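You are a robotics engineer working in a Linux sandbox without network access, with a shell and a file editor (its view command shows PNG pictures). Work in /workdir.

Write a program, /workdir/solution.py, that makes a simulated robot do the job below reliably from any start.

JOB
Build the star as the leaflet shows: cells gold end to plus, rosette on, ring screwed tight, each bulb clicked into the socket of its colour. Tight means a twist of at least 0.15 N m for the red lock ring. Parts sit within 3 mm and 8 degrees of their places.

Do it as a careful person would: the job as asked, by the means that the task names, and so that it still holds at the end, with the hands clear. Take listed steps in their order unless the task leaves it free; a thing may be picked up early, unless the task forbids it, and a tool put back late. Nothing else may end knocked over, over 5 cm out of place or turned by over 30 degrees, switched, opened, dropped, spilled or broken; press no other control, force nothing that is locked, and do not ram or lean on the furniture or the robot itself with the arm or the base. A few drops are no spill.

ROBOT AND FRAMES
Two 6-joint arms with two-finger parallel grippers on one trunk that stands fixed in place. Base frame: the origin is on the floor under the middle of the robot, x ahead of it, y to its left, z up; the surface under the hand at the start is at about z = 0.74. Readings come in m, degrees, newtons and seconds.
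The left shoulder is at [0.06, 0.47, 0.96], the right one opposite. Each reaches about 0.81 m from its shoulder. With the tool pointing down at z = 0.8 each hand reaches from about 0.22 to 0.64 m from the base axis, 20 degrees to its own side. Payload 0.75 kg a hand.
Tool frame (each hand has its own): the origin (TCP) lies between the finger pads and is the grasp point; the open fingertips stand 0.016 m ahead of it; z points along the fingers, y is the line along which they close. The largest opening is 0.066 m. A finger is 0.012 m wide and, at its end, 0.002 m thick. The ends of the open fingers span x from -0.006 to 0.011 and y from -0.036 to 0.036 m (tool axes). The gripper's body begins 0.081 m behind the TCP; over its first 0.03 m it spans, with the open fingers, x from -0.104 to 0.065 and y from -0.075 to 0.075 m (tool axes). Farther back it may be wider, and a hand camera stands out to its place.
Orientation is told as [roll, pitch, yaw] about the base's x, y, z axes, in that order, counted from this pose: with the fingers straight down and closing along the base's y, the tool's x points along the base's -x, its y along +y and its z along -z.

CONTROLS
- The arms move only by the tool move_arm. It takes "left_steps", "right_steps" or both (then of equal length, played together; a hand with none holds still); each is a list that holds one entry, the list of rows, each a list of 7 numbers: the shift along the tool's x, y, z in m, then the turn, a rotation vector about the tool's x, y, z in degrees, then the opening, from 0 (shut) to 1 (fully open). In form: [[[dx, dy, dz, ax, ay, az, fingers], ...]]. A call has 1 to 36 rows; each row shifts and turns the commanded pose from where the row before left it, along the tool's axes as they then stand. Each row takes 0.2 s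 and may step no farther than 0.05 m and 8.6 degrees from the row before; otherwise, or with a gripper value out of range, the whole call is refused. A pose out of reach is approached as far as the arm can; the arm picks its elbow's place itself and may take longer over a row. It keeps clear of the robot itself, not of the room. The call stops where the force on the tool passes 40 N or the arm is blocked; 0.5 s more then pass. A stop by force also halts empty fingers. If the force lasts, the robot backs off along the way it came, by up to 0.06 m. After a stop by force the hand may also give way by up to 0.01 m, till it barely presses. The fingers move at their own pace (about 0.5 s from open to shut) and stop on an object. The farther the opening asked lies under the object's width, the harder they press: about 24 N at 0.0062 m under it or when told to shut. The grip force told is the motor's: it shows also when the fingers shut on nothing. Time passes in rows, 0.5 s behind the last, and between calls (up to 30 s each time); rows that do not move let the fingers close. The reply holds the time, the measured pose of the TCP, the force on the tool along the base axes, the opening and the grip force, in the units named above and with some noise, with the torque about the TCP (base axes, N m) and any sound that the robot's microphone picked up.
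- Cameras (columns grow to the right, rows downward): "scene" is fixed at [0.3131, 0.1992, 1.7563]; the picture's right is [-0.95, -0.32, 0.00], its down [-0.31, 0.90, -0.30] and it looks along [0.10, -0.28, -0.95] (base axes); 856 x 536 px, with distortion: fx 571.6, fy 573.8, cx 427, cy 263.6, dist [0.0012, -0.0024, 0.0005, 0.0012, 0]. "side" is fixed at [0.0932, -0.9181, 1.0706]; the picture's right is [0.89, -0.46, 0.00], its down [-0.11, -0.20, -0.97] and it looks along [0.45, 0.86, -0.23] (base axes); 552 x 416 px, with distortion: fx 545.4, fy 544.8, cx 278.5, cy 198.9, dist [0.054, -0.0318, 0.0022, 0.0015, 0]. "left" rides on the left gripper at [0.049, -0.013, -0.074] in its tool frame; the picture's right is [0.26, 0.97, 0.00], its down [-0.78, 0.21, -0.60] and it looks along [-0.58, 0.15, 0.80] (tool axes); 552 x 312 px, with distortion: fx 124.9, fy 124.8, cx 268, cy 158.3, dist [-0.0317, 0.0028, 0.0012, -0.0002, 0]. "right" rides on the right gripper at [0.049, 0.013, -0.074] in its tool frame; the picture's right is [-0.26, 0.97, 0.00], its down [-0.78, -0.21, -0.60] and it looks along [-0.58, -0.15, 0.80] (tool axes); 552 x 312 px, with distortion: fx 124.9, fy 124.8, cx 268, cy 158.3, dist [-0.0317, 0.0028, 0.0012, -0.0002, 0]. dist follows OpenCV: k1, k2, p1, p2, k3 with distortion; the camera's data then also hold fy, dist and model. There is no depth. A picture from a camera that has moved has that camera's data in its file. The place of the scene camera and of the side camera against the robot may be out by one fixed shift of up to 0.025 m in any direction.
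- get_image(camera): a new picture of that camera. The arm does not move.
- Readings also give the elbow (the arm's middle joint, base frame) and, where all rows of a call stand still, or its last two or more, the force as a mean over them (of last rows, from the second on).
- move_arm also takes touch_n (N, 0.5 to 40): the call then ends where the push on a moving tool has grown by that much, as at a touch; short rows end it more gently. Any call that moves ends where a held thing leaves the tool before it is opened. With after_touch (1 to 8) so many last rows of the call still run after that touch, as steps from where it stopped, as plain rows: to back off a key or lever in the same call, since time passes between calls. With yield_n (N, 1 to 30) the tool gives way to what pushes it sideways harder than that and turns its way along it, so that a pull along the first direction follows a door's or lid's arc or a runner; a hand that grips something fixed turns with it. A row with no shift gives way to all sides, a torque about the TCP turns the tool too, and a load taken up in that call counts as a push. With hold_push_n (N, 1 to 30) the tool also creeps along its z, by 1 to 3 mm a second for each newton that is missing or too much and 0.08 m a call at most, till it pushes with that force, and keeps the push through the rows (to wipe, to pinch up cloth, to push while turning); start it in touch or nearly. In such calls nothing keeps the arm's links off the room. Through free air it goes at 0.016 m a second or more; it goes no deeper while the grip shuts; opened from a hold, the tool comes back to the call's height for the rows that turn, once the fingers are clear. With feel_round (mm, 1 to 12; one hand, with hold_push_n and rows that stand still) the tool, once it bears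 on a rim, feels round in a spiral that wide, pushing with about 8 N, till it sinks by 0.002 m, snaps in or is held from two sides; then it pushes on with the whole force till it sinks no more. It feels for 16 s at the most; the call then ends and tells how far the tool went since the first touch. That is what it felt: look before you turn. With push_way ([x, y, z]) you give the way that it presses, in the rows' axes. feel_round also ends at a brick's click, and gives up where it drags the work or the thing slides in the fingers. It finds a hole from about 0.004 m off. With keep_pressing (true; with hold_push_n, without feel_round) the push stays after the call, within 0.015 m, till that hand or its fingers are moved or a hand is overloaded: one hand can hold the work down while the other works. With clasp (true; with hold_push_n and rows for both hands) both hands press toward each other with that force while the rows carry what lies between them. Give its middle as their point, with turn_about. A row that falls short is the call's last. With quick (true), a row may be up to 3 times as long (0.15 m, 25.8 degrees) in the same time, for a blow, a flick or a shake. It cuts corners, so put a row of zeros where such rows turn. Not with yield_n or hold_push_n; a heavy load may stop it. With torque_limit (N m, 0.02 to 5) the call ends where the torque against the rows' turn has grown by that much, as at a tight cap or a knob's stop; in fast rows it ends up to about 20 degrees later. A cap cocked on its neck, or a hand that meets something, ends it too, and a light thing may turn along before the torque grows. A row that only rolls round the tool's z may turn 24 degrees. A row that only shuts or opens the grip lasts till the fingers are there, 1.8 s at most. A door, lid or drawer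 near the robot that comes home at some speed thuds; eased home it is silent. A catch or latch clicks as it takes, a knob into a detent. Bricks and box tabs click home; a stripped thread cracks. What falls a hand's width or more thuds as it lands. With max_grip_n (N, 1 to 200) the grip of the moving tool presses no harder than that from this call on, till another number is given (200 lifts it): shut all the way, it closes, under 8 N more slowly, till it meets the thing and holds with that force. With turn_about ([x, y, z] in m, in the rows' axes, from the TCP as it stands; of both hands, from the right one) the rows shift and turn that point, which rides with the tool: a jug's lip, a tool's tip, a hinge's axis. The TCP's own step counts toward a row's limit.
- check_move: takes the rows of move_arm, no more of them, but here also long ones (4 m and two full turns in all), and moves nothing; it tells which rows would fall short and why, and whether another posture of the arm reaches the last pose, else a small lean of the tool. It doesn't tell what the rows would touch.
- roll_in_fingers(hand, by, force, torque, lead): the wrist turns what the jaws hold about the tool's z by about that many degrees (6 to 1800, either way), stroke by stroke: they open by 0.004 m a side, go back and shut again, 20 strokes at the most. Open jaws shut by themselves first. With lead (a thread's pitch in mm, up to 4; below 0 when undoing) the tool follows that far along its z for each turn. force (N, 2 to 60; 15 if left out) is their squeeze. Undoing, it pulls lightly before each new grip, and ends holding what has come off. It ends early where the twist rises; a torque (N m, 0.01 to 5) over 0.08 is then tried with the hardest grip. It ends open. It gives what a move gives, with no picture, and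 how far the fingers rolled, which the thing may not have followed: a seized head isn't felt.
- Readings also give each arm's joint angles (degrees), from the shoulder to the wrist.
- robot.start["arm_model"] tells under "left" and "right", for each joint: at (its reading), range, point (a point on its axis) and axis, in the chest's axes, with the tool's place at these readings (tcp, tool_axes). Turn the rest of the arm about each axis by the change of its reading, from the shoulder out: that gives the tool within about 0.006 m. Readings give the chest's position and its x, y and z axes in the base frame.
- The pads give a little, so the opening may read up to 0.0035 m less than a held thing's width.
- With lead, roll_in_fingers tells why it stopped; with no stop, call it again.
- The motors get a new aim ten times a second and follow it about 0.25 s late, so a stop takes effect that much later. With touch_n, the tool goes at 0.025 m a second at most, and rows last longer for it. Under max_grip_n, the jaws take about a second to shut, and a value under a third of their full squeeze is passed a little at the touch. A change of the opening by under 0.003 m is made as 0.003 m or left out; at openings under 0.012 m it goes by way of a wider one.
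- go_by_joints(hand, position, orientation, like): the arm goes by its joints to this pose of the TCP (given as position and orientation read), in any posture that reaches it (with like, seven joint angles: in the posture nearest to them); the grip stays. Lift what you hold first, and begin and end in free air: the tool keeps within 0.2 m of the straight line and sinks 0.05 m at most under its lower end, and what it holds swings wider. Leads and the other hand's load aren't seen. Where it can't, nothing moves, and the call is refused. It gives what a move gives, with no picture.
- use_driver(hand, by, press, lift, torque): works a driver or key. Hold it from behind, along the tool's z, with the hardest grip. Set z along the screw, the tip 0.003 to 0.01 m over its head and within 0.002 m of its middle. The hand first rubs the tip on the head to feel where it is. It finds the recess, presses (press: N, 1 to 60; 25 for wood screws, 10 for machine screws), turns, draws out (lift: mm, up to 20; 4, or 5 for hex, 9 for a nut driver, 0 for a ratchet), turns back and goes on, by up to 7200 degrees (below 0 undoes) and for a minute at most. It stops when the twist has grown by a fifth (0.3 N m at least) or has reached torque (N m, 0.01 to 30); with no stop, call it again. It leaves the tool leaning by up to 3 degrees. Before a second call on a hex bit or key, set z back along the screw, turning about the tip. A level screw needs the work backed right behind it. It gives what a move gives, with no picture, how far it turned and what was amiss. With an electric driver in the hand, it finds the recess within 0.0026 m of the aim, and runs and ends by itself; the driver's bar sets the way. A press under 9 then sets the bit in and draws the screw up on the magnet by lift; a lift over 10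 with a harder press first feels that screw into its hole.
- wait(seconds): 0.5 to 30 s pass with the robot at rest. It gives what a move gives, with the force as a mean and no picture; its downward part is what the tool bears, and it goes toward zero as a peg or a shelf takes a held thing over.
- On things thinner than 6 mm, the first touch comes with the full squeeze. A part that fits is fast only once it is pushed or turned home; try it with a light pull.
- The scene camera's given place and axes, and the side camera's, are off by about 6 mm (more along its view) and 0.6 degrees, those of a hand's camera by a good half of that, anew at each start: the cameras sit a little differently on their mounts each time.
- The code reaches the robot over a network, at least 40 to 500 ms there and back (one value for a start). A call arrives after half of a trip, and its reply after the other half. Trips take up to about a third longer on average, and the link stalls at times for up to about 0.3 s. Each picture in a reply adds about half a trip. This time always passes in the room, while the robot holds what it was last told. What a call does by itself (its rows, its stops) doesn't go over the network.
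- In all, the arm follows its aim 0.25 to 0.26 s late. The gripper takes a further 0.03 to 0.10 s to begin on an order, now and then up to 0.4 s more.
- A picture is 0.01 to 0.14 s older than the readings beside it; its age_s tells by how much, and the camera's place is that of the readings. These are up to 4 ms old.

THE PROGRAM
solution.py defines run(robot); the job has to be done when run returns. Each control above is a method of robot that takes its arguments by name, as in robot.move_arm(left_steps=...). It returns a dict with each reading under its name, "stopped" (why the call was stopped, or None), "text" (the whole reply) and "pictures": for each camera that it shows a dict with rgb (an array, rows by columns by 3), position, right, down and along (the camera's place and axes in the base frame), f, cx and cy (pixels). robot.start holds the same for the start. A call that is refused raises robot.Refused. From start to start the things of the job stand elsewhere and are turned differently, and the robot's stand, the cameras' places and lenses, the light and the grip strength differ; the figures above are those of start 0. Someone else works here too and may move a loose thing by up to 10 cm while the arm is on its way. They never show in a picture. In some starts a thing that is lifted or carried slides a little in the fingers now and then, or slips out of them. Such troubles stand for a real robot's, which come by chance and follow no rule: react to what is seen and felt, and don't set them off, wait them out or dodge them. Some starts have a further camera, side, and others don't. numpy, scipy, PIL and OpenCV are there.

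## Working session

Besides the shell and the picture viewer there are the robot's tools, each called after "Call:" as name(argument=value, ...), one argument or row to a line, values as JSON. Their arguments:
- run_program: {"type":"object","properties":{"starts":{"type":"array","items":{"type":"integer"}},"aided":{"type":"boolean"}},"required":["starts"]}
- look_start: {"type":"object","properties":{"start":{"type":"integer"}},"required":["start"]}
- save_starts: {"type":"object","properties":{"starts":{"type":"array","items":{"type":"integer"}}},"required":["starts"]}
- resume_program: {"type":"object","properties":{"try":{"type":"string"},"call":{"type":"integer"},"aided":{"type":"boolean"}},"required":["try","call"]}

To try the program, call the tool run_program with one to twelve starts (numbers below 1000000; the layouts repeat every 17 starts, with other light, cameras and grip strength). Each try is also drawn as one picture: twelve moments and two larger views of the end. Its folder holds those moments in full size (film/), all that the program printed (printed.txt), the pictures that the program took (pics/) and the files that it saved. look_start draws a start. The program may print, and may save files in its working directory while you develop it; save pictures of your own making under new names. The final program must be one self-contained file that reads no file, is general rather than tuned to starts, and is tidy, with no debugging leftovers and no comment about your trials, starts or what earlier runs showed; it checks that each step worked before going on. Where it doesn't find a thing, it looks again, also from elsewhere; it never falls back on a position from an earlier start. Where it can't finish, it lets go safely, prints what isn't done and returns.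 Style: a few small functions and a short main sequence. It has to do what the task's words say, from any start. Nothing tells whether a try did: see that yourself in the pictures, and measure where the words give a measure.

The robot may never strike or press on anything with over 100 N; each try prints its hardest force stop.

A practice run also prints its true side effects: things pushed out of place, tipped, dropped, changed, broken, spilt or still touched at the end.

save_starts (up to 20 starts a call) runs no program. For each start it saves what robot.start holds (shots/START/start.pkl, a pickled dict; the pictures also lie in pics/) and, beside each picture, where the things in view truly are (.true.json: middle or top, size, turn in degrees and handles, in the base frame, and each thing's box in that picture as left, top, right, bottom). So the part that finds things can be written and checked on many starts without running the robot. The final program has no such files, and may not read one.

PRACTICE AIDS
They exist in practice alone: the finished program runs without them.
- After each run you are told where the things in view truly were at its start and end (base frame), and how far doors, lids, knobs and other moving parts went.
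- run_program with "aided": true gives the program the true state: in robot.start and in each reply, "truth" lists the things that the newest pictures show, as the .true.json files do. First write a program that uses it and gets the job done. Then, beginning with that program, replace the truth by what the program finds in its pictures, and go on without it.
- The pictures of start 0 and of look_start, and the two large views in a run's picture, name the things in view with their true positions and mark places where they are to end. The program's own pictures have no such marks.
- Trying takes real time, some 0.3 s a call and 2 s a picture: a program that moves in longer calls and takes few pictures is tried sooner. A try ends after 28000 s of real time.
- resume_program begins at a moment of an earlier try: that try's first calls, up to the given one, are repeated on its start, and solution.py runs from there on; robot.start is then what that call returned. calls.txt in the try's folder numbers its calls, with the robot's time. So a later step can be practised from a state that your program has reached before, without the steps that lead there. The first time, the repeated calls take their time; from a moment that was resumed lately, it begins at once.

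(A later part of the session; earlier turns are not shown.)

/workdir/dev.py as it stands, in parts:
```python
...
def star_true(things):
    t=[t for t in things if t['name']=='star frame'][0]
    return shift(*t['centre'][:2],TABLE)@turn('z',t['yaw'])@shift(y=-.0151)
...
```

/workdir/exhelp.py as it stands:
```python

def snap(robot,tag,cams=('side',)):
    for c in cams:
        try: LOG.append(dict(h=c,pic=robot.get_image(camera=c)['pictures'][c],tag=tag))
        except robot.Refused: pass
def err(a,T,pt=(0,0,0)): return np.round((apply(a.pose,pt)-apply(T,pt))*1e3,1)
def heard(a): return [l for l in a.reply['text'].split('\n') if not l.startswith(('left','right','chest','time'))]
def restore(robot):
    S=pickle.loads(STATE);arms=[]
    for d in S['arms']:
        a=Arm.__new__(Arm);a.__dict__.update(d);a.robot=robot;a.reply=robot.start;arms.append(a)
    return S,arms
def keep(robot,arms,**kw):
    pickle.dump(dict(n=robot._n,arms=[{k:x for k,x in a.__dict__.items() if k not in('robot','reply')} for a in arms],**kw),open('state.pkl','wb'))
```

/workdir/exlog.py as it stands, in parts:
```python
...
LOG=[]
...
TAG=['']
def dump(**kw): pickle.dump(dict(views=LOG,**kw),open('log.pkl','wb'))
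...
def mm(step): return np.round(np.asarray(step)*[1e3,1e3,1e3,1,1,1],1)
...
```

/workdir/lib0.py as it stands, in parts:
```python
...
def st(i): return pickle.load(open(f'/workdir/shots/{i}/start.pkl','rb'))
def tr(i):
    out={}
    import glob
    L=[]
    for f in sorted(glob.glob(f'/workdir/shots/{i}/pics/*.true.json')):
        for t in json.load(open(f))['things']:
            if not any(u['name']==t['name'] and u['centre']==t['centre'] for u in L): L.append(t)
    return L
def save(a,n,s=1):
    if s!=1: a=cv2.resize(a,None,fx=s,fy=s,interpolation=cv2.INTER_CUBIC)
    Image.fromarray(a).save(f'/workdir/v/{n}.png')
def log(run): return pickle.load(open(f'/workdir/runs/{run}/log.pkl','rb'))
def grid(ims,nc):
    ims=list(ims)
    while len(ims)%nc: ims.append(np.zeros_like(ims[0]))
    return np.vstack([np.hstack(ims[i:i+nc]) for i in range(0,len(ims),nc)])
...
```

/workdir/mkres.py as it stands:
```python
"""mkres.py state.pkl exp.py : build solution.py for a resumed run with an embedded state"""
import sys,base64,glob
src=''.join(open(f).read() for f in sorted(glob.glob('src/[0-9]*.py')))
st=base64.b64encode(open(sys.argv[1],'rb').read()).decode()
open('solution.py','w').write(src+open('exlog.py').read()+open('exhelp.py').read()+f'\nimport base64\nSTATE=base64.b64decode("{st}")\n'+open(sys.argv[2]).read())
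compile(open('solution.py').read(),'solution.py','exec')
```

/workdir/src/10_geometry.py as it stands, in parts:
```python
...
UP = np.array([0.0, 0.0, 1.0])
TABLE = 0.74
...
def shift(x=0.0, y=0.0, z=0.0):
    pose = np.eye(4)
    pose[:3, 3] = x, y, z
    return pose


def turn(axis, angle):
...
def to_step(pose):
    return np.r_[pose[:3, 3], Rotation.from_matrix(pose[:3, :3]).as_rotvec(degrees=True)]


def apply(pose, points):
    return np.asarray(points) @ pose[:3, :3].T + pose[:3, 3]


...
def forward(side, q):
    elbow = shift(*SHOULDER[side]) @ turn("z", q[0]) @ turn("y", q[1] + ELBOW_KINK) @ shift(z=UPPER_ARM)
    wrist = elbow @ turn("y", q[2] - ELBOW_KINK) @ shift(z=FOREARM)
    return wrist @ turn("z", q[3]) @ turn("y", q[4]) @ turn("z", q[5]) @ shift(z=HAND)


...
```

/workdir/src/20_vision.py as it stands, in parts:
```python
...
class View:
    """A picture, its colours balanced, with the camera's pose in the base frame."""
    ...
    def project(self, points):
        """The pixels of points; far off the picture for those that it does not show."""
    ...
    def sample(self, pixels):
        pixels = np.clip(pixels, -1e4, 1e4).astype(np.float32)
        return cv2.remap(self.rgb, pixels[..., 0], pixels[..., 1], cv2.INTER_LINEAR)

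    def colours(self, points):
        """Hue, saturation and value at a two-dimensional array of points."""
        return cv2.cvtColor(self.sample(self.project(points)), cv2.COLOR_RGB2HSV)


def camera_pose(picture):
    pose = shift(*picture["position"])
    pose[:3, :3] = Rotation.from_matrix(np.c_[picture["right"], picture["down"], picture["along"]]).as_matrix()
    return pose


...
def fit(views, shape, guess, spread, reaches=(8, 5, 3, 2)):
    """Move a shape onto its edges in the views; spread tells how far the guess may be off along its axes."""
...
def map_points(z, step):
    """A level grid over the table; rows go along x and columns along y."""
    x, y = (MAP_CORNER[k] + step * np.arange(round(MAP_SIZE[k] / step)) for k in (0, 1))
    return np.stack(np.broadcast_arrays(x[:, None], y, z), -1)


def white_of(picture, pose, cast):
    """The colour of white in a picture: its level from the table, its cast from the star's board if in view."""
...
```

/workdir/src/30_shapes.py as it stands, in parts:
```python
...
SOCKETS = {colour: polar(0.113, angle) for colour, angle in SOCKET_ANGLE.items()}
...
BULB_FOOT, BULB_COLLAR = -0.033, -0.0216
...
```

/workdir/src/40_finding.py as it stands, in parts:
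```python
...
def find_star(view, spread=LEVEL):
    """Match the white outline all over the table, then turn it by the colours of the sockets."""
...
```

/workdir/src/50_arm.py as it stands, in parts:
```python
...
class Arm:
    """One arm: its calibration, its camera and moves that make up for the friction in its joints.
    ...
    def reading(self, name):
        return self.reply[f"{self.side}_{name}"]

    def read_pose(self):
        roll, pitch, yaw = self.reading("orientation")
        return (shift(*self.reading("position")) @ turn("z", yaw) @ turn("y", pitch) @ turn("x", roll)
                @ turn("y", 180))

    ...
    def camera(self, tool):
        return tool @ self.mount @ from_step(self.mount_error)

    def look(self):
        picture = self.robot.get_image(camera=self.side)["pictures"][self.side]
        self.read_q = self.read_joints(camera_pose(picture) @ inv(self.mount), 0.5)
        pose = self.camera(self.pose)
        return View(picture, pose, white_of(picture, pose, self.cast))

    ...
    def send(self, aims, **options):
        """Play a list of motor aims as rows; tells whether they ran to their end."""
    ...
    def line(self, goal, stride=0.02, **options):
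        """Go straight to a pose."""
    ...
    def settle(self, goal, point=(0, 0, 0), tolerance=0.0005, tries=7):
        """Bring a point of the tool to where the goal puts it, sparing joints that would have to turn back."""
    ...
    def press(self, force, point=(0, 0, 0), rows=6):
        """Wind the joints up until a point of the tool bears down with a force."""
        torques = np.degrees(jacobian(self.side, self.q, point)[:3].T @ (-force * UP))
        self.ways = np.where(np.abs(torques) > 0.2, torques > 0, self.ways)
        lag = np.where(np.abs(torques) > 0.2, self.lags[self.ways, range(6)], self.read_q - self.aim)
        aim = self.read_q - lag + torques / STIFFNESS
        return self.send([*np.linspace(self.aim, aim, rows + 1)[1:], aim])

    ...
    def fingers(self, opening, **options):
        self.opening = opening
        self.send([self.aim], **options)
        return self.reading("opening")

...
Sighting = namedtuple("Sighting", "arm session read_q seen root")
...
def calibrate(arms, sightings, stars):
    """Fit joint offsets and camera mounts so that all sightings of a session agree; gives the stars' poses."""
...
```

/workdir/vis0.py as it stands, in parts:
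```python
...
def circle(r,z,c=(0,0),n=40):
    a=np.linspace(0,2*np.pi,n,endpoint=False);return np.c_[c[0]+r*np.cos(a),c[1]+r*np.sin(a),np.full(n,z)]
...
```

View /workdir/v/a.png

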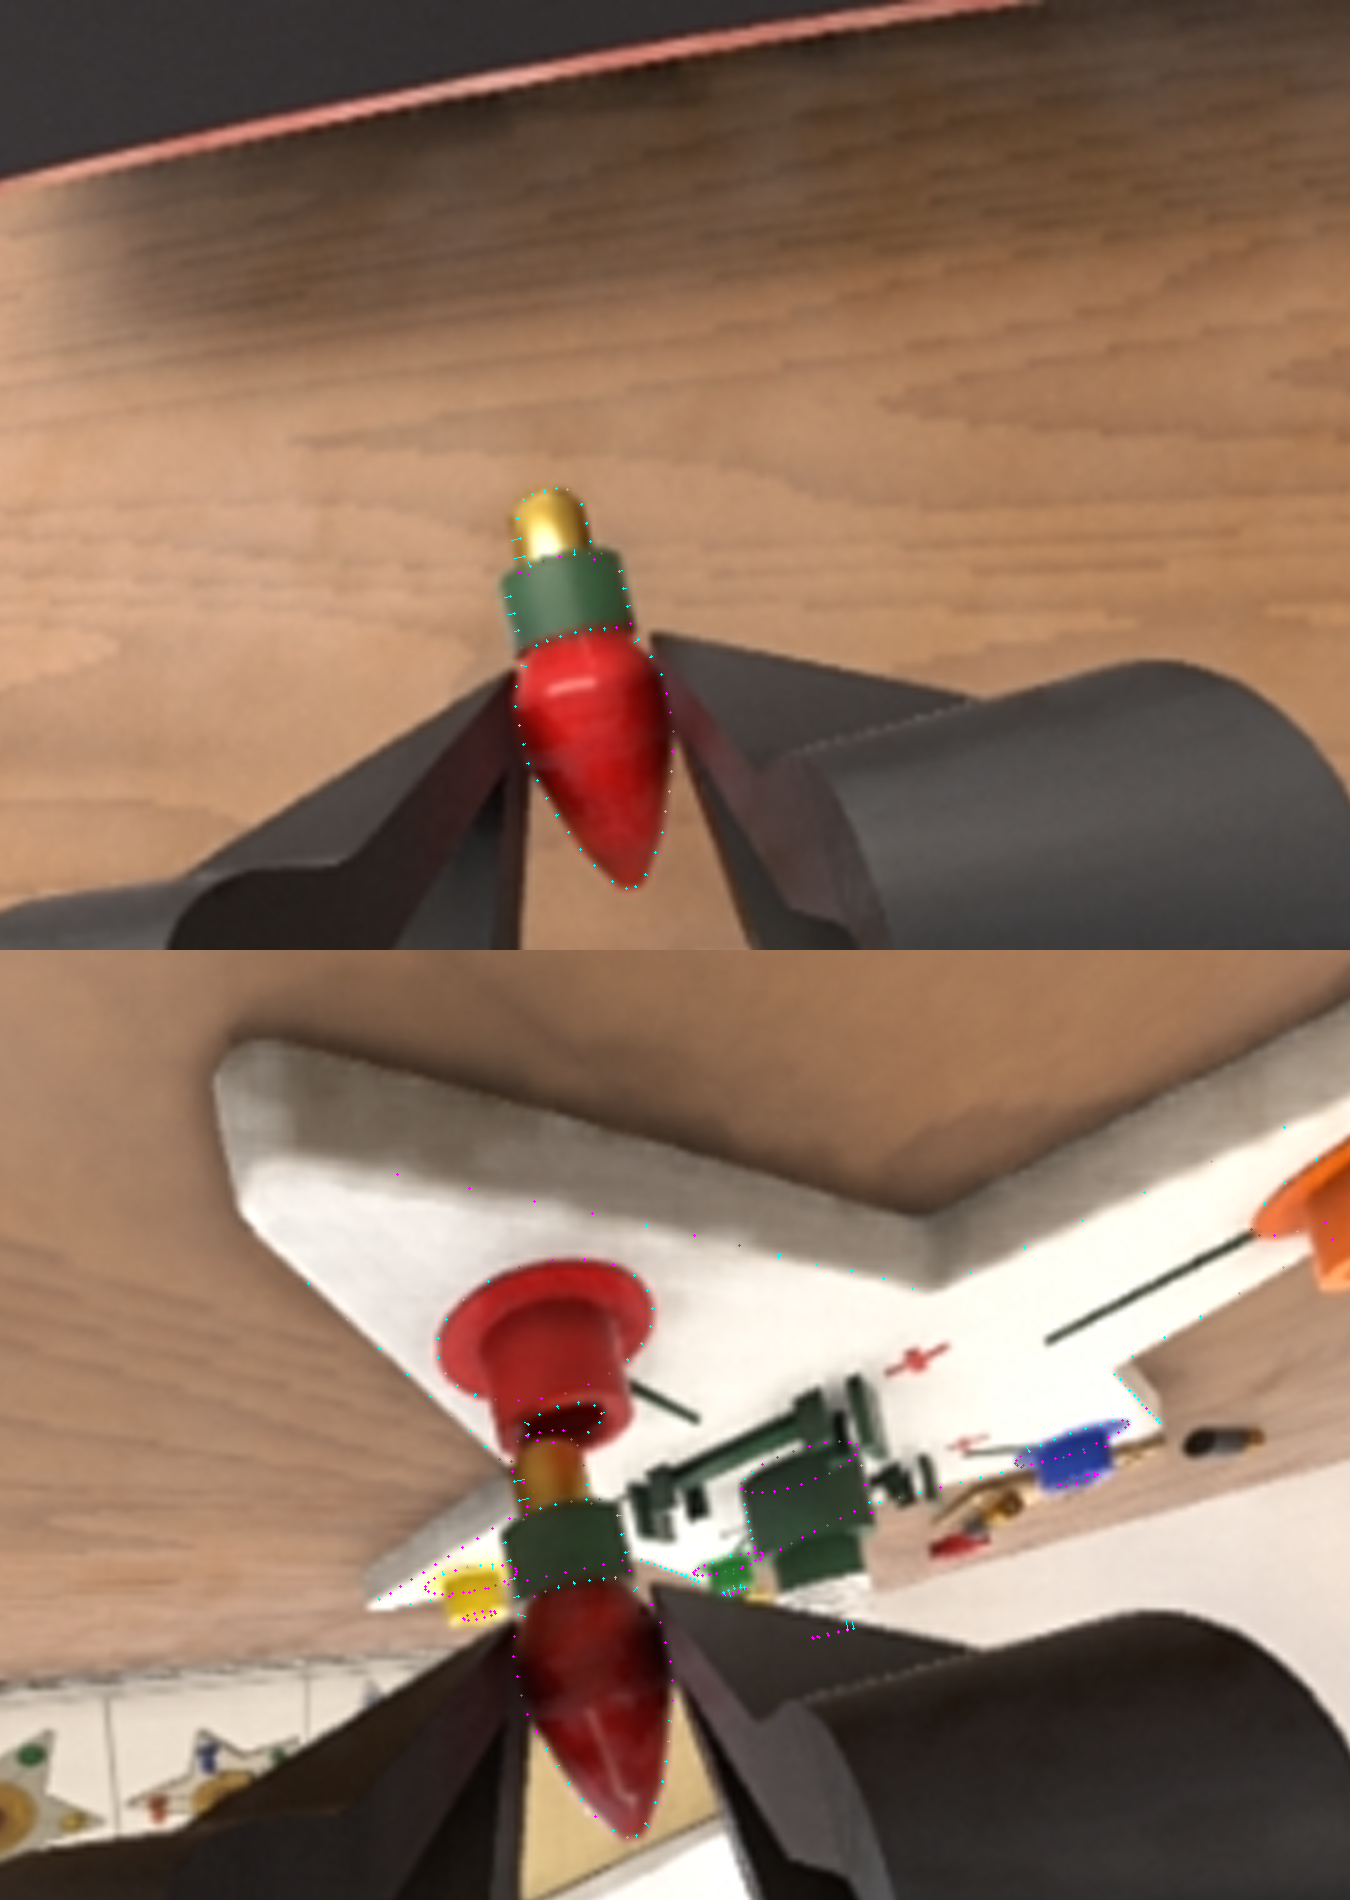

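```bash
cd /workdir; cat runs/011_start3/calls.txt | sed -n '50,95p' | tr '\n' ';'; cat > e7.py <<'EOF'
def run(robot):
  try:
    S,(L,R)=restore(robot);star=S['star'];a=R;G=S['G'];T=S['T'];foot=apply(G,[0,0,BULB_FOOT])
    a.line(shift(z=.012)@a.pose);v=a.look();f=fit([v],star_shape,star,(.005,.005,.003,.3,.3,2));print('star',f.count,mm(to_step(inv(star)@f.pose)))
    d=apply(f.pose,SOCKETS['red']+[0,0,.026])-apply(star,SOCKETS['red']+[0,0,.026]);T0=shift(*d)@T
    u=T[:3,2]*[1,1,0];u/=norm(u);w=np.cross(UP,u)
    for du,dw in((0,0),(1,0),(2,0),(3,0),(-1,0),(-2,0),(-3,0),(0,1),(0,2),(0,-1),(0,-2)):
        T=shift(*(du*u+dw*w)/1e3)@T0
        e=lambda:(np.array([u,w,UP])@err(a,T0,foot)).round(1)
        a.line(shift(z=.019)@T,.005);a.line(shift(z=.015)@T,.001);a.settle(shift(z=.014)@T,foot,.0003);out=[e()]
        for z in(.0115,.009,.007):
            a.line(shift(z=z)@T,.0009,free=False);out.append(e())
            if out[-1][2]>z*1e3+1.5: break
        TAG[0]=str((du,dw));a.look()
        print((du,dw),*out,a.reading('force'),heard(a))
        a.line(shift(z=.02)@T,.003,free=False)
    print(a.lags)
  finally: dump()
EOF
python3 mkres.py runs/011_start3/state.pkl e7.py
```

```text
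50 87.8 s get_image;51 95.4 s go_by_joints;52 96.2 s go_by_joints;53 97.2 s move_arm;54 101.4 s move_arm;55 101.5 s get_image;56 103.2 s move_arm;57 104.2 s move_arm;58 105.2 s move_arm;59 106.2 s move_arm;60 107.8 s move_arm;61 108.8 s move_arm;62 109.9 s move_arm;63 109.9 s get_image;64 111.0 s move_arm;65 111.1 s get_image;66 111.3 s get_image;67 113.1 s move_arm;68 113.2 s get_image;69 120.9 s move_arm;70 121.0 s get_image;71 123.0 s move_arm;72 124.0 s move_arm;73 124.0 s get_image;74 124.2 s get_image;75 126.1 s move_arm;76 128.3 s move_arm;77 131.3 s move_arm;78 135.1 s move_arm;79 135.2 s get_image;80 137.3 s move_arm;81 139.3 s move_arm;82 141.3 s move_arm;83 143.3 s move_arm;84 145.3 s move_arm;85 145.4 s get_image;86 145.6 s get_image;87 147.6 s move_arm;88 148.6 s move_arm;89 151.0 s move_arm;90 151.1 s get_image;91 151.3 s get_image;92 151.4 s get_image;
```

Call:
resume_program(
  try="011_start3",
  call=74,
  aided=true,
)

```text
start 3: the program ran to its end; ended at 253 s after 111 calls; force stops 0; side effects: star bulb red is still touched; picture: runs/012_start3/film.png
truly, at the start (base frame, m): star frame middle [0.461, -0.05, 0.771], turned 173.0 degrees; gold rosette middle [0.699, 0.26, 0.746], turned 61.0 degrees; green bulb middle [0.358, -0.336, 0.751], turned 20.0 degrees; white bulb middle [0.655, -0.263, 0.751], turned -73.0 degrees; red bulb middle [0.318, -0.426, 0.751], turned -65.0 degrees; orange bulb middle [0.635, -0.356, 0.751], turned -164.0 degrees; blue bulb middle [0.472, -0.518, 0.751], turned 113.0 degrees; yellow bulb middle [0.419, -0.352, 0.751], turned 169.0 degrees; penlight cell middle [0.363, 0.227, 0.747], turned 113.0 degrees; penlight cell middle [0.457, 0.185, 0.753], turned -122.0 degrees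; red lock ring middle [0.504, 0.316, 0.746], turned 176.0 degrees; bulb holder middle [0.51, -0.35, 0.749], turned -90.0 degrees; cell rest middle [0.437, 0.197, 0.744], turned -122.0 degrees
truly, at the end (base frame, m): star frame middle [0.461, -0.051, 0.771], turned 173.0 degrees; gold rosette middle [0.699, 0.26, 0.746], turned 61.0 degrees; green bulb middle [0.358, -0.336, 0.751], turned 20.0 degrees; white bulb middle [0.655, -0.263, 0.751], turned -73.0 degrees; red bulb middle [0.451, -0.147, 0.806], turned -106.0 degrees; orange bulb middle [0.635, -0.356, 0.751], turned -164.0 degrees; blue bulb middle [0.472, -0.518, 0.751], turned 113.0 degrees; yellow bulb middle [0.419, -0.352, 0.751], turned 169.0 degrees; penlight cell middle [0.363, 0.227, 0.747], turned 113.0 degrees; penlight cell middle [0.457, 0.185, 0.753], turned -122.0 degrees; red lock ring middle [0.504, 0.316, 0.746], turned 176.0 degrees; bulb holder middle [0.51, -0.35, 0.749], turned -90.0 degrees; cell rest middle [0.437, 0.197, 0.744], turned -122.0 degrees; leaflet middle [0.851, -0.08, 0.873], turned -96.0 degrees
star 132 [ 1.6 -3.7  1.3 -0.1 -0.1  0. ]
(0, 0) [ 0.1 -0.1 14.4] [ 0.5 -0.5 12.1] [ 0.6 -0.6 11.9] [0.5, 1.2, 6.1] []
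(1, 0) [ 0.8 -0.1 15.1] [ 1.7 -0.4 12.5] [ 2.6 -0.  12.2] [-5.4, -3.1, 6.2] []
(2, 0) [ 2.5  0.3 12.6] [ 2.  -0.4 12.5] [ 3.4 -0.9 12.3] [-6.5, -3.8, 7.5] []
(3, 0) [ 3.2  0.2 13.5] [ 3.8  0.9 12.3] [ 4.6  1.  12.2] [-7.7, -3.9, 9.0] []
(-1, 0) [-1.1 -0.3 13.6] [-1.5 -0.2 10.7] [-1.1  0.1  9.7] [0.  0.  9.8] [-6.7, -5.8, 9.9] []
(-2, 0) [-2.3  0.1 13.3] [-2.8  0.9 10.8] [-2.1  0.7  9.2] [-1.6  0.7  8.3] [-4.9, -2.1, 6.9] []
(-3, 0) [-2.9 -0.3 14.1] [-4.1 -0.3 11.5] [-3.1 -0.4 10.2] [-2.4  0.9  8.6] [-6.5, -3.1, 6.4] []
(0, 1) [ 0.8  0.7 12.5] [ 0.8  1.4 12.4] [ 1.2  1.2 11.8] [-7.1, -4.8, 7.5] []
(0, 2) [ 0.2  2.1 13.1] [-0.1  1.7 10.8] [ 0.1  1.2 10.5] [ 1.5  1.2 10.4] [-8.7, -5.1, 10.6] []
(0, -1) [ 0.2 -0.9 13.6] [-0.3 -2.5 12.4] [ 0.9 -1.3 10.9] [-7.9, -5.5, 9.1] []
(0, -2) [-0.3 -2.1 13.6] [ 0.4 -1.4 11.1] [ 0.6 -0.8 10.2] [ 0.4 -0.6  9.8] [-0.3, 0.2, 6.5] []
[[ 0.15  2.2   0.71  0.22  0.05 -0.15]
 [-0.04  0.2  -0.07  0.07 -0.19 -0.29]]
```

```bash
cd /workdir; cat > t.py <<'EOF'
from dev import *
Lg=log('012_start3')['views']
ims=[v['pic']['rgb'][60:190,220:320].copy() for v in Lg if v['h']=='right']
save(grid(ims,6),'a',3)
EOF
python3 t.py
```

```text
(no output)
```

View /workdir/v/a.png

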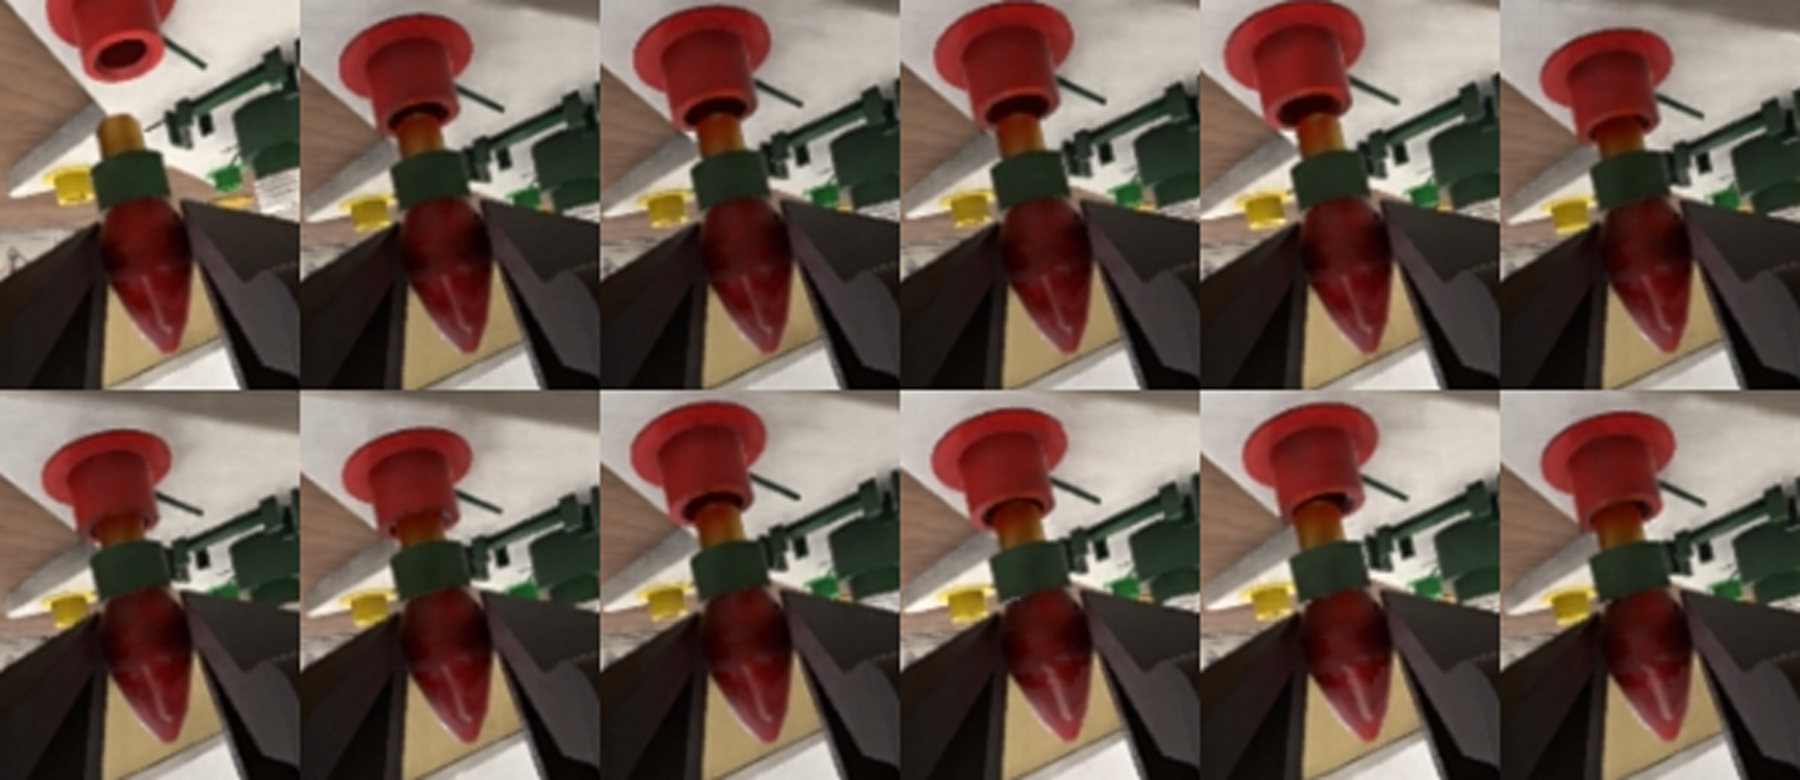

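```bash
cd /workdir; cat > e8.py <<'EOF'
def run(robot):
  try:
    S,(L,R)=restore(robot);star=S['star'];a=R;G=S['G'];T=S['T'];foot=apply(G,[0,0,BULB_FOOT])
    a.line(shift(z=.012)@a.pose);v=a.look();f=fit([v],star_shape,star,(.005,.005,.003,.3,.3,2))
    d=apply(f.pose,SOCKETS['red']+[0,0,.026])-apply(star,SOCKETS['red']+[0,0,.026]);T0=shift(*d)@T
    u=T[:3,2]*[1,1,0];u/=norm(u);w=np.cross(UP,u);T0=shift(*(-.0025*u))@T0;T=T0
    e=lambda:(np.array([u,w,UP])@err(a,T0,foot)).round(1)
    a.line(shift(z=.019)@T,.005);a.line(shift(z=.015)@T,.001);a.settle(shift(z=.014)@T,foot,.0003);print(e())
    for z in(.0115,.009,.007):
        a.line(shift(z=z)@T,.0009,free=False);print(z,e(),a.reading('force'),heard(a))
    for F in(2,4,6,8,10,13,16,20,24):
        a.press(F,foot);print(F,e(),a.reading('force'),heard(a));TAG[0]=str(F);a.look()
        if 'click' in a.reply['text']: print(a.reply.keys());break
    a.press(0,foot);print('relaxed',e(),a.reading('force'))
    for F in(-3,-6):
        a.press(F,foot);print(F,e(),a.reading('force'),heard(a))
    a.press(0,foot)
    a.fingers(.034);print(e());a.line(shift(z=.05)@T,.01);TAG[0]='after';a.look();snap(robot,'after',('side','scene'))
    print([t for t in LOG[-1].get('truth') or a.reply.get('truth') or [] if 'red bulb' in t['name']])
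  finally: dump()
EOF
python3 mkres.py runs/011_start3/state.pkl e8.py
```

```text
(no output)
```

Call:
resume_program(
  try="011_start3",
  call=74,
  aided=true,
)

```text
start 3: the program ran to its end; ended at 171 s after 41 calls; force stops 0; side effects: none; picture: runs/013_start3/film.png
truly, at the start (base frame, m): star frame middle [0.461, -0.05, 0.771], turned 173.0 degrees; gold rosette middle [0.699, 0.26, 0.746], turned 61.0 degrees; green bulb middle [0.358, -0.336, 0.751], turned 20.0 degrees; white bulb middle [0.655, -0.263, 0.751], turned -73.0 degrees; red bulb middle [0.318, -0.426, 0.751], turned -65.0 degrees; orange bulb middle [0.635, -0.356, 0.751], turned -164.0 degrees; blue bulb middle [0.472, -0.518, 0.751], turned 113.0 degrees; yellow bulb middle [0.419, -0.352, 0.751], turned 169.0 degrees; penlight cell middle [0.363, 0.227, 0.747], turned 113.0 degrees; penlight cell middle [0.457, 0.185, 0.753], turned -122.0 degrees; red lock ring middle [0.504, 0.316, 0.746], turned 176.0 degrees; bulb holder middle [0.51, -0.35, 0.749], turned -90.0 degrees; cell rest middle [0.437, 0.197, 0.744], turned -122.0 degrees
truly, at the end (base frame, m): star frame middle [0.471, -0.065, 0.771], turned 173.0 degrees; gold rosette middle [0.699, 0.26, 0.746], turned 61.0 degrees; green bulb middle [0.358, -0.336, 0.751], turned 20.0 degrees; white bulb middle [0.655, -0.263, 0.751], turned -73.0 degrees; red bulb middle [0.459, -0.162, 0.787], turned -110.0 degrees; orange bulb middle [0.635, -0.356, 0.751], turned -164.0 degrees; blue bulb middle [0.472, -0.518, 0.751], turned 113.0 degrees; yellow bulb middle [0.419, -0.352, 0.751], turned 169.0 degrees; penlight cell middle [0.363, 0.227, 0.747], turned 113.0 degrees; penlight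 cell middle [0.457, 0.185, 0.753], turned -122.0 degrees; red lock ring middle [0.504, 0.316, 0.746], turned 176.0 degrees; bulb holder middle [0.51, -0.35, 0.749], turned -90.0 degrees; cell rest middle [0.437, 0.197, 0.744], turned -122.0 degrees; leaflet middle [0.851, -0.08, 0.873], turned -96.0 degrees
[ 0.   0.1 12.3]
0.0115 [-0.3  0.4 12.4] [1.8, 3.0, 4.1] []
0.009 [-0.7 -0.1 10.8] [-6.1, -3.7, 5.5] []
0.007 [ 0.1 -0.1  9.1] [-7.0, -3.6, 7.3] []
2 [-0.5  0.2  7.6] [2.4, 2.9, 3.3] []
4 [-3.7 -0.   2.7] [2.4, 4.5, 5.0] []
6 [-4.2 -0.1  2.3] [0.1, 2.5, 9.8] []
8 [-4.7 -0.2  2.3] [2.2, 4.2, 11.0] []
10 [-5.9 -0.3  1.4] [-0.2, 4.2, 13.4] ['heard: snap']
13 [-6.9 -0.5  1.3] [2.9, 8.0, 14.1] []
16 [-8.9 -1.   1. ] [5.5, 10.8, 16.2] []
20 [-11.1  -1.9   0.8] [6.4, 14.3, 19.1] []
24 [-14.5  -2.8  -0.9] [4.3, 14.9, 22.2] []
relaxed [-14.9  -2.9  -0.9] [3.5, 13.9, 24.2]
-3 [-15.1 -14.1   1.5] [-2.2, -0.6, -8.9] []
-6 [ -9.9 -17.3   6.3] [0.3, -0.6, -10.3] []
[ -6.4 -17.9  11.1]
[{'name': 'red bulb', 'centre': [0.459, -0.162, 0.787], 'size': [0.023, 0.023, 0.06], 'yaw': -110.0, 'tilt': 0, 'foot_top_z': [0.757, 0.817]}]
```

```bash
cd /workdir
cat > e9.py <<'EOF'
def run(robot):
  try:
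    S,(L,R)=restore(robot);star=S['star'];a=R;G=S['G'];T=S['T'];foot=apply(G,[0,0,BULB_FOOT])
    a.line(shift(z=.012)@a.pose);v=a.look();f=fit([v],star_shape,star,(.005,.005,.003,.3,.3,2))
    d=apply(f.pose,SOCKETS['red']+[0,0,.026])-apply(star,SOCKETS['red']+[0,0,.026]);T0=shift(*d)@T
    u=T[:3,2]*[1,1,0];u/=norm(u);w=np.cross(UP,u);T0=shift(*(-.0025*u))@T0;T=shift(*(.003*u))@T0
    e=lambda:(np.array([u,w,UP])@err(a,T0,foot)).round(1)
    a.line(shift(z=.019)@T,.005);a.line(shift(z=.015)@T,.001);a.settle(shift(z=.014)@T,foot,.0003);print(e())
    t0=a.reply['time']
    a.send([a.aim]*3,hold_push_n=14,feel_round=5,push_way=(-a.command[2,:3]).tolist());print(e(),a.reply['time']-t0,a.reply['text'],a.reply['stopped'])
    TAG[0]='felt';a.look()
    print('cmd',mm(to_step(inv(a.command)@a.read_pose())))
    a.fingers(.034);print(e());a.line(shift(z=.05)@T,.01);print(e());TAG[0]='after';a.look();snap(robot,'after',('side','scene'))
  finally: dump()
EOF
python3 mkres.py runs/011_start3/state.pkl e9.py
```

```text
(no output)
```

Call:
resume_program(
  try="011_start3",
  call=74,
  aided=true,
)

```text
start 3: the program ran to its end; ended at 137 s after 12 calls; force stops 0; side effects: none; picture: runs/014_start3/film.png
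truly, at the start (base frame, m): star frame middle [0.461, -0.05, 0.771], turned 173.0 degrees; gold rosette middle [0.699, 0.26, 0.746], turned 61.0 degrees; green bulb middle [0.358, -0.336, 0.751], turned 20.0 degrees; white bulb middle [0.655, -0.263, 0.751], turned -73.0 degrees; red bulb middle [0.318, -0.426, 0.751], turned -65.0 degrees; orange bulb middle [0.635, -0.356, 0.751], turned -164.0 degrees; blue bulb middle [0.472, -0.518, 0.751], turned 113.0 degrees; yellow bulb middle [0.419, -0.352, 0.751], turned 169.0 degrees; penlight cell middle [0.363, 0.227, 0.747], turned 113.0 degrees; penlight cell middle [0.457, 0.185, 0.753], turned -122.0 degrees; red lock ring middle [0.504, 0.316, 0.746], turned 176.0 degrees; bulb holder middle [0.51, -0.35, 0.749], turned -90.0 degrees; cell rest middle [0.437, 0.197, 0.744], turned -122.0 degrees
truly, at the end (base frame, m): star frame middle [0.461, -0.05, 0.771], turned 173.0 degrees; gold rosette middle [0.699, 0.26, 0.746], turned 61.0 degrees; green bulb middle [0.358, -0.336, 0.751], turned 20.0 degrees; white bulb middle [0.655, -0.263, 0.751], turned -73.0 degrees; red bulb middle [0.45, -0.147, 0.787], turned -107.0 degrees; orange bulb middle [0.635, -0.356, 0.751], turned -164.0 degrees; blue bulb middle [0.472, -0.518, 0.751], turned 113.0 degrees; yellow bulb middle [0.419, -0.352, 0.751], turned 169.0 degrees; penlight cell middle [0.363, 0.227, 0.747], turned 113.0 degrees; penlight cell middle [0.457, 0.185, 0.753], turned -122.0 degrees; red lock ring middle [0.504, 0.316, 0.746], turned 176.0 degrees; bulb holder middle [0.51, -0.35, 0.749], turned -90.0 degrees; cell rest middle [0.437, 0.197, 0.744], turned -122.0 degrees; leaflet middle [0.851, -0.08, 0.873], turned -96.0 degrees
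[ 3.1 -0.2 14.5]
[3.8 0.1 1.2] 3.700000000000017 time: 133.4
left_position: [0.2468, 0.5998, 1.0087]
left_orientation: [0.3, -2.3, 35.1]
left_force: [1.2, 0.3, 0.8]
left_mean force: [0.53, 0.15, -0.08]
left_ft_torque: [-0.01, 0.01, 0.03]
left_opening: 0.0661
left_finger_force: 0.1
left_joint angles: [-34.5, -25.7, 0.0, 124.9, -0.3, 78.6, 0.6]
left_elbow: [-0.0031, 0.4268, 1.2559]
right_position: [0.4557, -0.1561, 0.7996]
right_orientation: [3.6, -59.9, 46.5]
right_force: [-3.9, -4.8, 2.2]
right_mean force: [-4.86, -3.29, 11.54]
right_ft_torque: [0.15, -0.13, 0.01]
right_opening: 0.0213
right_finger_force: 31.0
right_joint angles: [32.2, 34.3, 0.0, 122.1, 153.6, 38.1, -166.1]
right_elbow: [0.2449, -0.354, 1.174]
right joints allow a turn about the tool's z of: [340.0, -10.0]
the right tool went since the first touch: [-0.0005, -0.0007, -0.0101]
chest position: [-0.0003, -0.0002, 0.9599]
chest axes: [[1.0, 0.0, 0.0002], [0.0, 1.0, 0.0001], [-0.0002, -0.0001, 1.0]]
heard: snap
stopped in row 3 (right hand): it sank and bears again, or is held from two sides; the commanded pose is now the measured one stopped in row 3 (right hand): it sank and bears again, or is held from two sides; the commanded pose is now the measured one
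cmd [-0.  0.  0.  0.  0. -0.]
[3.7 0.1 1.1]
[ 7.2 -3.  59.7]
```

```bash
cd /workdir
cat > t.py <<'EOF'
from dev import *
S0=pickle.load(open('runs/010_start3/state.pkl','rb'));star=S0['star']
mm=lambda s:np.round(np.asarray(s)*[1e3,1e3,1e3,1,1,1],2)
arms=[]
for d in S0['arms']:
    a=Arm.__new__(Arm);a.__dict__.update(d);arms.append(a)
A={a.side:a for a in arms}
def sg(v):
    a=A[v['h']];V=View(v['pic'],a.camera(forward(a.side,v['read_q']+a.offsets)),white_of(v['pic'],v['pose'],v['cast']))
    loose = (0.02, 0.02, 0.015, 5, 5, 6)
    found = fit([V], star_shape, star, loose, (10, 7, 4, 3, 2))
    cov = inv(found.weights + np.diag(1 / np.square(loose))) + np.diag(np.repeat([0.0005, 0.1], 3)**2)
    return Sighting(a,0,v['read_q'],inv(V.pose)@found.pose,np.linalg.cholesky(inv(cov)).T)
S=[sg(v) for v in log('010_start3')['views'] if v.get('tag')=='cal' and v['h'] in A]
S+=[sg(v) for v in log('011_start3')['views'] if v.get('tag') in('over','near') and v['h'] in A]
def res(star):
    for s in S: print(s.arm.side,s.read_q.round(0),mm(to_step(inv(s.arm.camera(forward(s.arm.side,s.read_q+s.arm.offsets))@s.seen)@star)))
res(star)
star=calibrate(arms,S,[star])[0];print(star[:3,3]*1e3,[(a.offsets,mm(a.mount_error)) for a in arms]);res(star)
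EOF
python3 t.py
```

```text
left [-50.  49.  41.  -0.  65.  -1.] [-0.29 -0.04  0.36 -0.06 -0.07 -0.01]
left [-56.  57.  39.  26.  60. -50.] [ 0.16  0.74  0.23 -0.05 -0.1  -0.07]
left [-52.  56.  30.   6.  85. -92.] [ 0.14 -0.22  0.41  0.11 -0.24  0.05]
left [-50.  62.  26.   0.  93.  -0.] [ 0.29 -0.12 -0.07  0.1  -0.03 -0.03]
left [-48.  57.  31.  -5.  85.  92.] [ 0.28 -0.12 -0.07  0.2  -0.14  0.03]
left [-43.  56.  41. -26.  59.  50.] [-0.44 -0.06 -0.25 -0.07 -0.07 -0.06]
right [47. 43. 54. -0. 59.  1.] [ 0.07 -0.15  0.37  0.04  0.02 -0.  ]
right [ 40.  44.  63.  30.  49. -57.] [-0.77  0.89  0.41 -0.03  0.03 -0.13]
right [ 45.  55.  33.   5.  84. -92.] [0.02 0.13 0.13 0.08 0.03 0.09]
right [47. 59. 29. -0. 92. -0.] [-0.24 -0.1  -0.22  0.09  0.12  0.01]
right [48. 56. 34. -5. 84. 92.] [-0.26 -0.05  0.2  -0.   -0.01 -0.03]
right [ 54.  45.  63. -30.  50.  57.] [ 0.43  0.19 -0.42 -0.    0.01 -0.07]
right [  32.   26.  123.  146.   30. -158.] [-1.16  3.88 -1.02  0.14  0.13 -0.02]
right [  31.   31.  122.  148.   34. -162.] [-1.79  3.9  -1.94  0.22 -0.12 -0.11]
[461.43 -35.28 738.22] [(array([ 0.86, -0.14, -0.05, -1.23,  1.97,  3.42]), array([ 0.73,  1.92, -3.84,  0.14,  0.04, -0.19])), (array([ 0.92,  0.25,  0.24, -2.02, -0.9 , -1.2 ]), array([-0.68,  1.95,  0.08,  0.01,  0.29,  0.09]))]
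left [-50.  49.  41.  -0.  65.  -1.] [-0.27 -0.01  0.34 -0.02 -0.06 -0.01]
left [-56.  57.  39.  26.  60. -50.] [ 0.18  0.86  0.2   0.02 -0.08 -0.08]
left [-52.  56.  30.   6.  85. -92.] [ 0.19 -0.33  0.37  0.12 -0.23  0.04]
left [-50.  62.  26.   0.  93.  -0.] [ 0.14 -0.32 -0.11  0.09  0.02 -0.04]
left [-48.  57.  31.  -5.  85.  92.] [ 0.2  -0.11 -0.07  0.25 -0.12  0.02]
left [-43.  56.  41. -26.  59.  50.] [-0.33 -0.   -0.27 -0.04 -0.09 -0.08]
right [47. 43. 54. -0. 59.  1.] [ 0.4  -0.38  0.31  0.26  0.04 -0.04]
right [ 40.  44.  63.  30.  49. -57.] [ 0.36  0.01  0.25  0.19 -0.04  0.01]
right [ 45.  55.  33.   5.  84. -92.] [ 0.42 -0.    0.1   0.33  0.08  0.03]
right [47. 59. 29. -0. 92. -0.] [-0.05 -0.15 -0.15  0.36  0.19 -0.06]
right [48. 56. 34. -5. 84. 92.] [-0.09 -0.13  0.31  0.22  0.05 -0.12]
right [ 54.  45.  63. -30.  50.  57.] [ 0.02 -0.39 -0.11  0.14  0.11 -0.16]
right [  32.   26.  123.  146.   30. -158.] [-0.26  0.59  0.21 -0.1   0.2   0.24]
right [  31.   31.  122.  148.   34. -162.] [-0.92  0.66 -0.62 -0.03 -0.06  0.15]
```

```bash
cd /workdir; cat > t.py <<'EOF'
from dev import *
ims=[]
for i in range(34):
    p=st(i)['pictures']['scene'];pose=camera_pose(p);V=View(p,pose,white_of(p,pose,None));T=tr(i)
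    f=find_star(V)
    if f is None: print(i,'no star');continue
    s=star_true(T);f=fit([V],star_shape,f.pose,(.02,.02,.02,.6,.6,2));V.pose=s@inv(f.pose)@V.pose
    out=[]
    for n in('bulb holder','cell rest'):
        t=[t for t in T if t['name']==n]
        if not t: out.append('-');continue
        t=t[0];P=shift(*t['centre'])@turn('z',t['yaw']);a,b,c=np.array(t['size'])/2
        g=np.stack(np.broadcast_arrays(np.linspace(-a+.006,a-.006,20)[:,None],np.linspace(-b+.006,b-.006,20),c),-1)
        h=V.colours(apply(P,g)).reshape(-1,3)
        g=np.stack(np.broadcast_arrays(np.linspace(-a-.03,a+.03,40)[:,None],np.array([-b-.025,-b-.015,b+.015,b+.025]),-c),-1)
        o=V.colours(apply(P,g)).reshape(-1,3)
        out+= [np.median(h,0),np.median(o,0),t['centre'][:2],t['yaw']]
    if i<20: print(i,*out)
    if i<17:
        m=(V.sample(V.project(map_points(TABLE+.008,.003)))*255).clip(0,255).astype(np.uint8)[::-1,::-1].copy()
        cv2.putText(m,str(i),(5,20),0,.7,(255,255,0),2);cv2.circle(m,(240,int(220-(.38-.17)/.003)),55,(0,255,255));ims.append(m[:,20:-20])
save(grid(ims,4),'a')
EOF
python3 t.py
```

```text
0 [33.79  0.37  0.95] [23.08  0.39  0.6 ] [0.56, -0.35] -90.0 [34.21  0.41  0.76] [23.43  0.39  0.58] [0.52, 0.19] -90.0
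1 [34.07  0.36  0.92] [23.31  0.37  0.57] [0.51, -0.2] -90.0 [34.25  0.41  0.71] [25.25  0.34  0.49] [0.47, 0.34] -90.0
2 - [33.55  0.29  0.33] [23.46  0.36  0.54] [0.473, 0.159] -98.0
3 [33.86  0.36  0.92] [23.14  0.38  0.57] [0.51, -0.35] -90.0 [33.63  0.41  0.68] [24.    0.37  0.57] [0.437, 0.197] -122.0
4 [224.62   0.11   0.31] [23.76  0.32  0.44] [0.51, -0.3] -90.0 [224.1    0.1    0.34] [121.15   0.21   0.41] [0.472, 0.281] -68.0
5 [33.81  0.37  0.91] [22.88  0.39  0.58] [0.51, -0.2] -90.0 [35.06  0.15  0.32] [118.69   0.12   0.3 ] [0.47, 0.34] -90.0
6 [33.47  0.36  0.96] [22.77  0.37  0.58] [0.51, -0.35] -90.0 [33.62  0.34  0.66] [217.64   0.11   0.33] [0.47, 0.19] -90.0
7 [33.87  0.35  0.96] [23.94  0.35  0.61] [0.51, -0.4] -90.0 [34.24  0.41  0.78] [24.38  0.37  0.57] [0.47, 0.14] -90.0
8 [33.61  0.36  0.93] [23.12  0.35  0.55] [0.51, -0.2] -90.0 [34.15  0.41  0.76] [23.78  0.38  0.57] [0.47, 0.34] -90.0
9 [34.08  0.37  0.89] [23.83  0.39  0.56] [0.51, -0.2] -90.0 [34.77  0.42  0.73] [24.43  0.4   0.54] [0.47, 0.34] -90.0
10 [34.16  0.27  0.36] [23.52  0.37  0.55] [0.51, -0.4] -90.0 -
11 [33.54  0.37  0.93] [22.91  0.38  0.6 ] [0.504, -0.284] -91.0 [223.16   0.13   0.32] [23.68  0.38  0.56] [0.473, 0.239] -65.0
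12 [33.9   0.37  1.  ] [23.49  0.4   0.65] [0.51, -0.4] -90.0 [34.19  0.42  0.78] [23.75  0.41  0.59] [0.47, 0.14] -90.0
13 [34.33  0.25  0.37] [220.41   0.14   0.36] [0.51, -0.3] -90.0 [34.72  0.31  0.37] [164.06   0.15   0.34] [0.47, 0.24] -90.0
14 [50.03  0.11  0.26] [23.08  0.36  0.55] [0.51, -0.3] -90.0 [222.05   0.1    0.32] [25.1   0.13  0.35] [0.47, 0.24] -90.0
15 [33.49  0.36  0.97] [23.    0.38  0.62] [0.56, -0.25] -90.0 [34.    0.42  0.74] [24.16  0.42  0.55] [0.441, 0.214] -125.0
16 [218.84   0.13   0.37] [23.14  0.31  0.52] [0.51, -0.25] -90.0 [112.67   0.07   0.23] [24.22  0.31  0.44] [0.47, 0.29] -90.0
17 [33.7   0.36  0.94] [22.43  0.37  0.58] [0.56, -0.35] -90.0 [33.8   0.39  0.75] [22.9   0.37  0.57] [0.52, 0.19] -90.0
18 [34.09  0.36  0.92] [23.26  0.38  0.58] [0.51, -0.2] -90.0 [34.02  0.41  0.77] [23.79  0.38  0.57] [0.47, 0.34] -90.0
19 [33.75  0.36  0.96] [23.47  0.35  0.48] [0.51, -0.35] -90.0 [35.1   0.21  0.29] [24.91  0.1   0.28] [0.473, 0.159] -98.0
```

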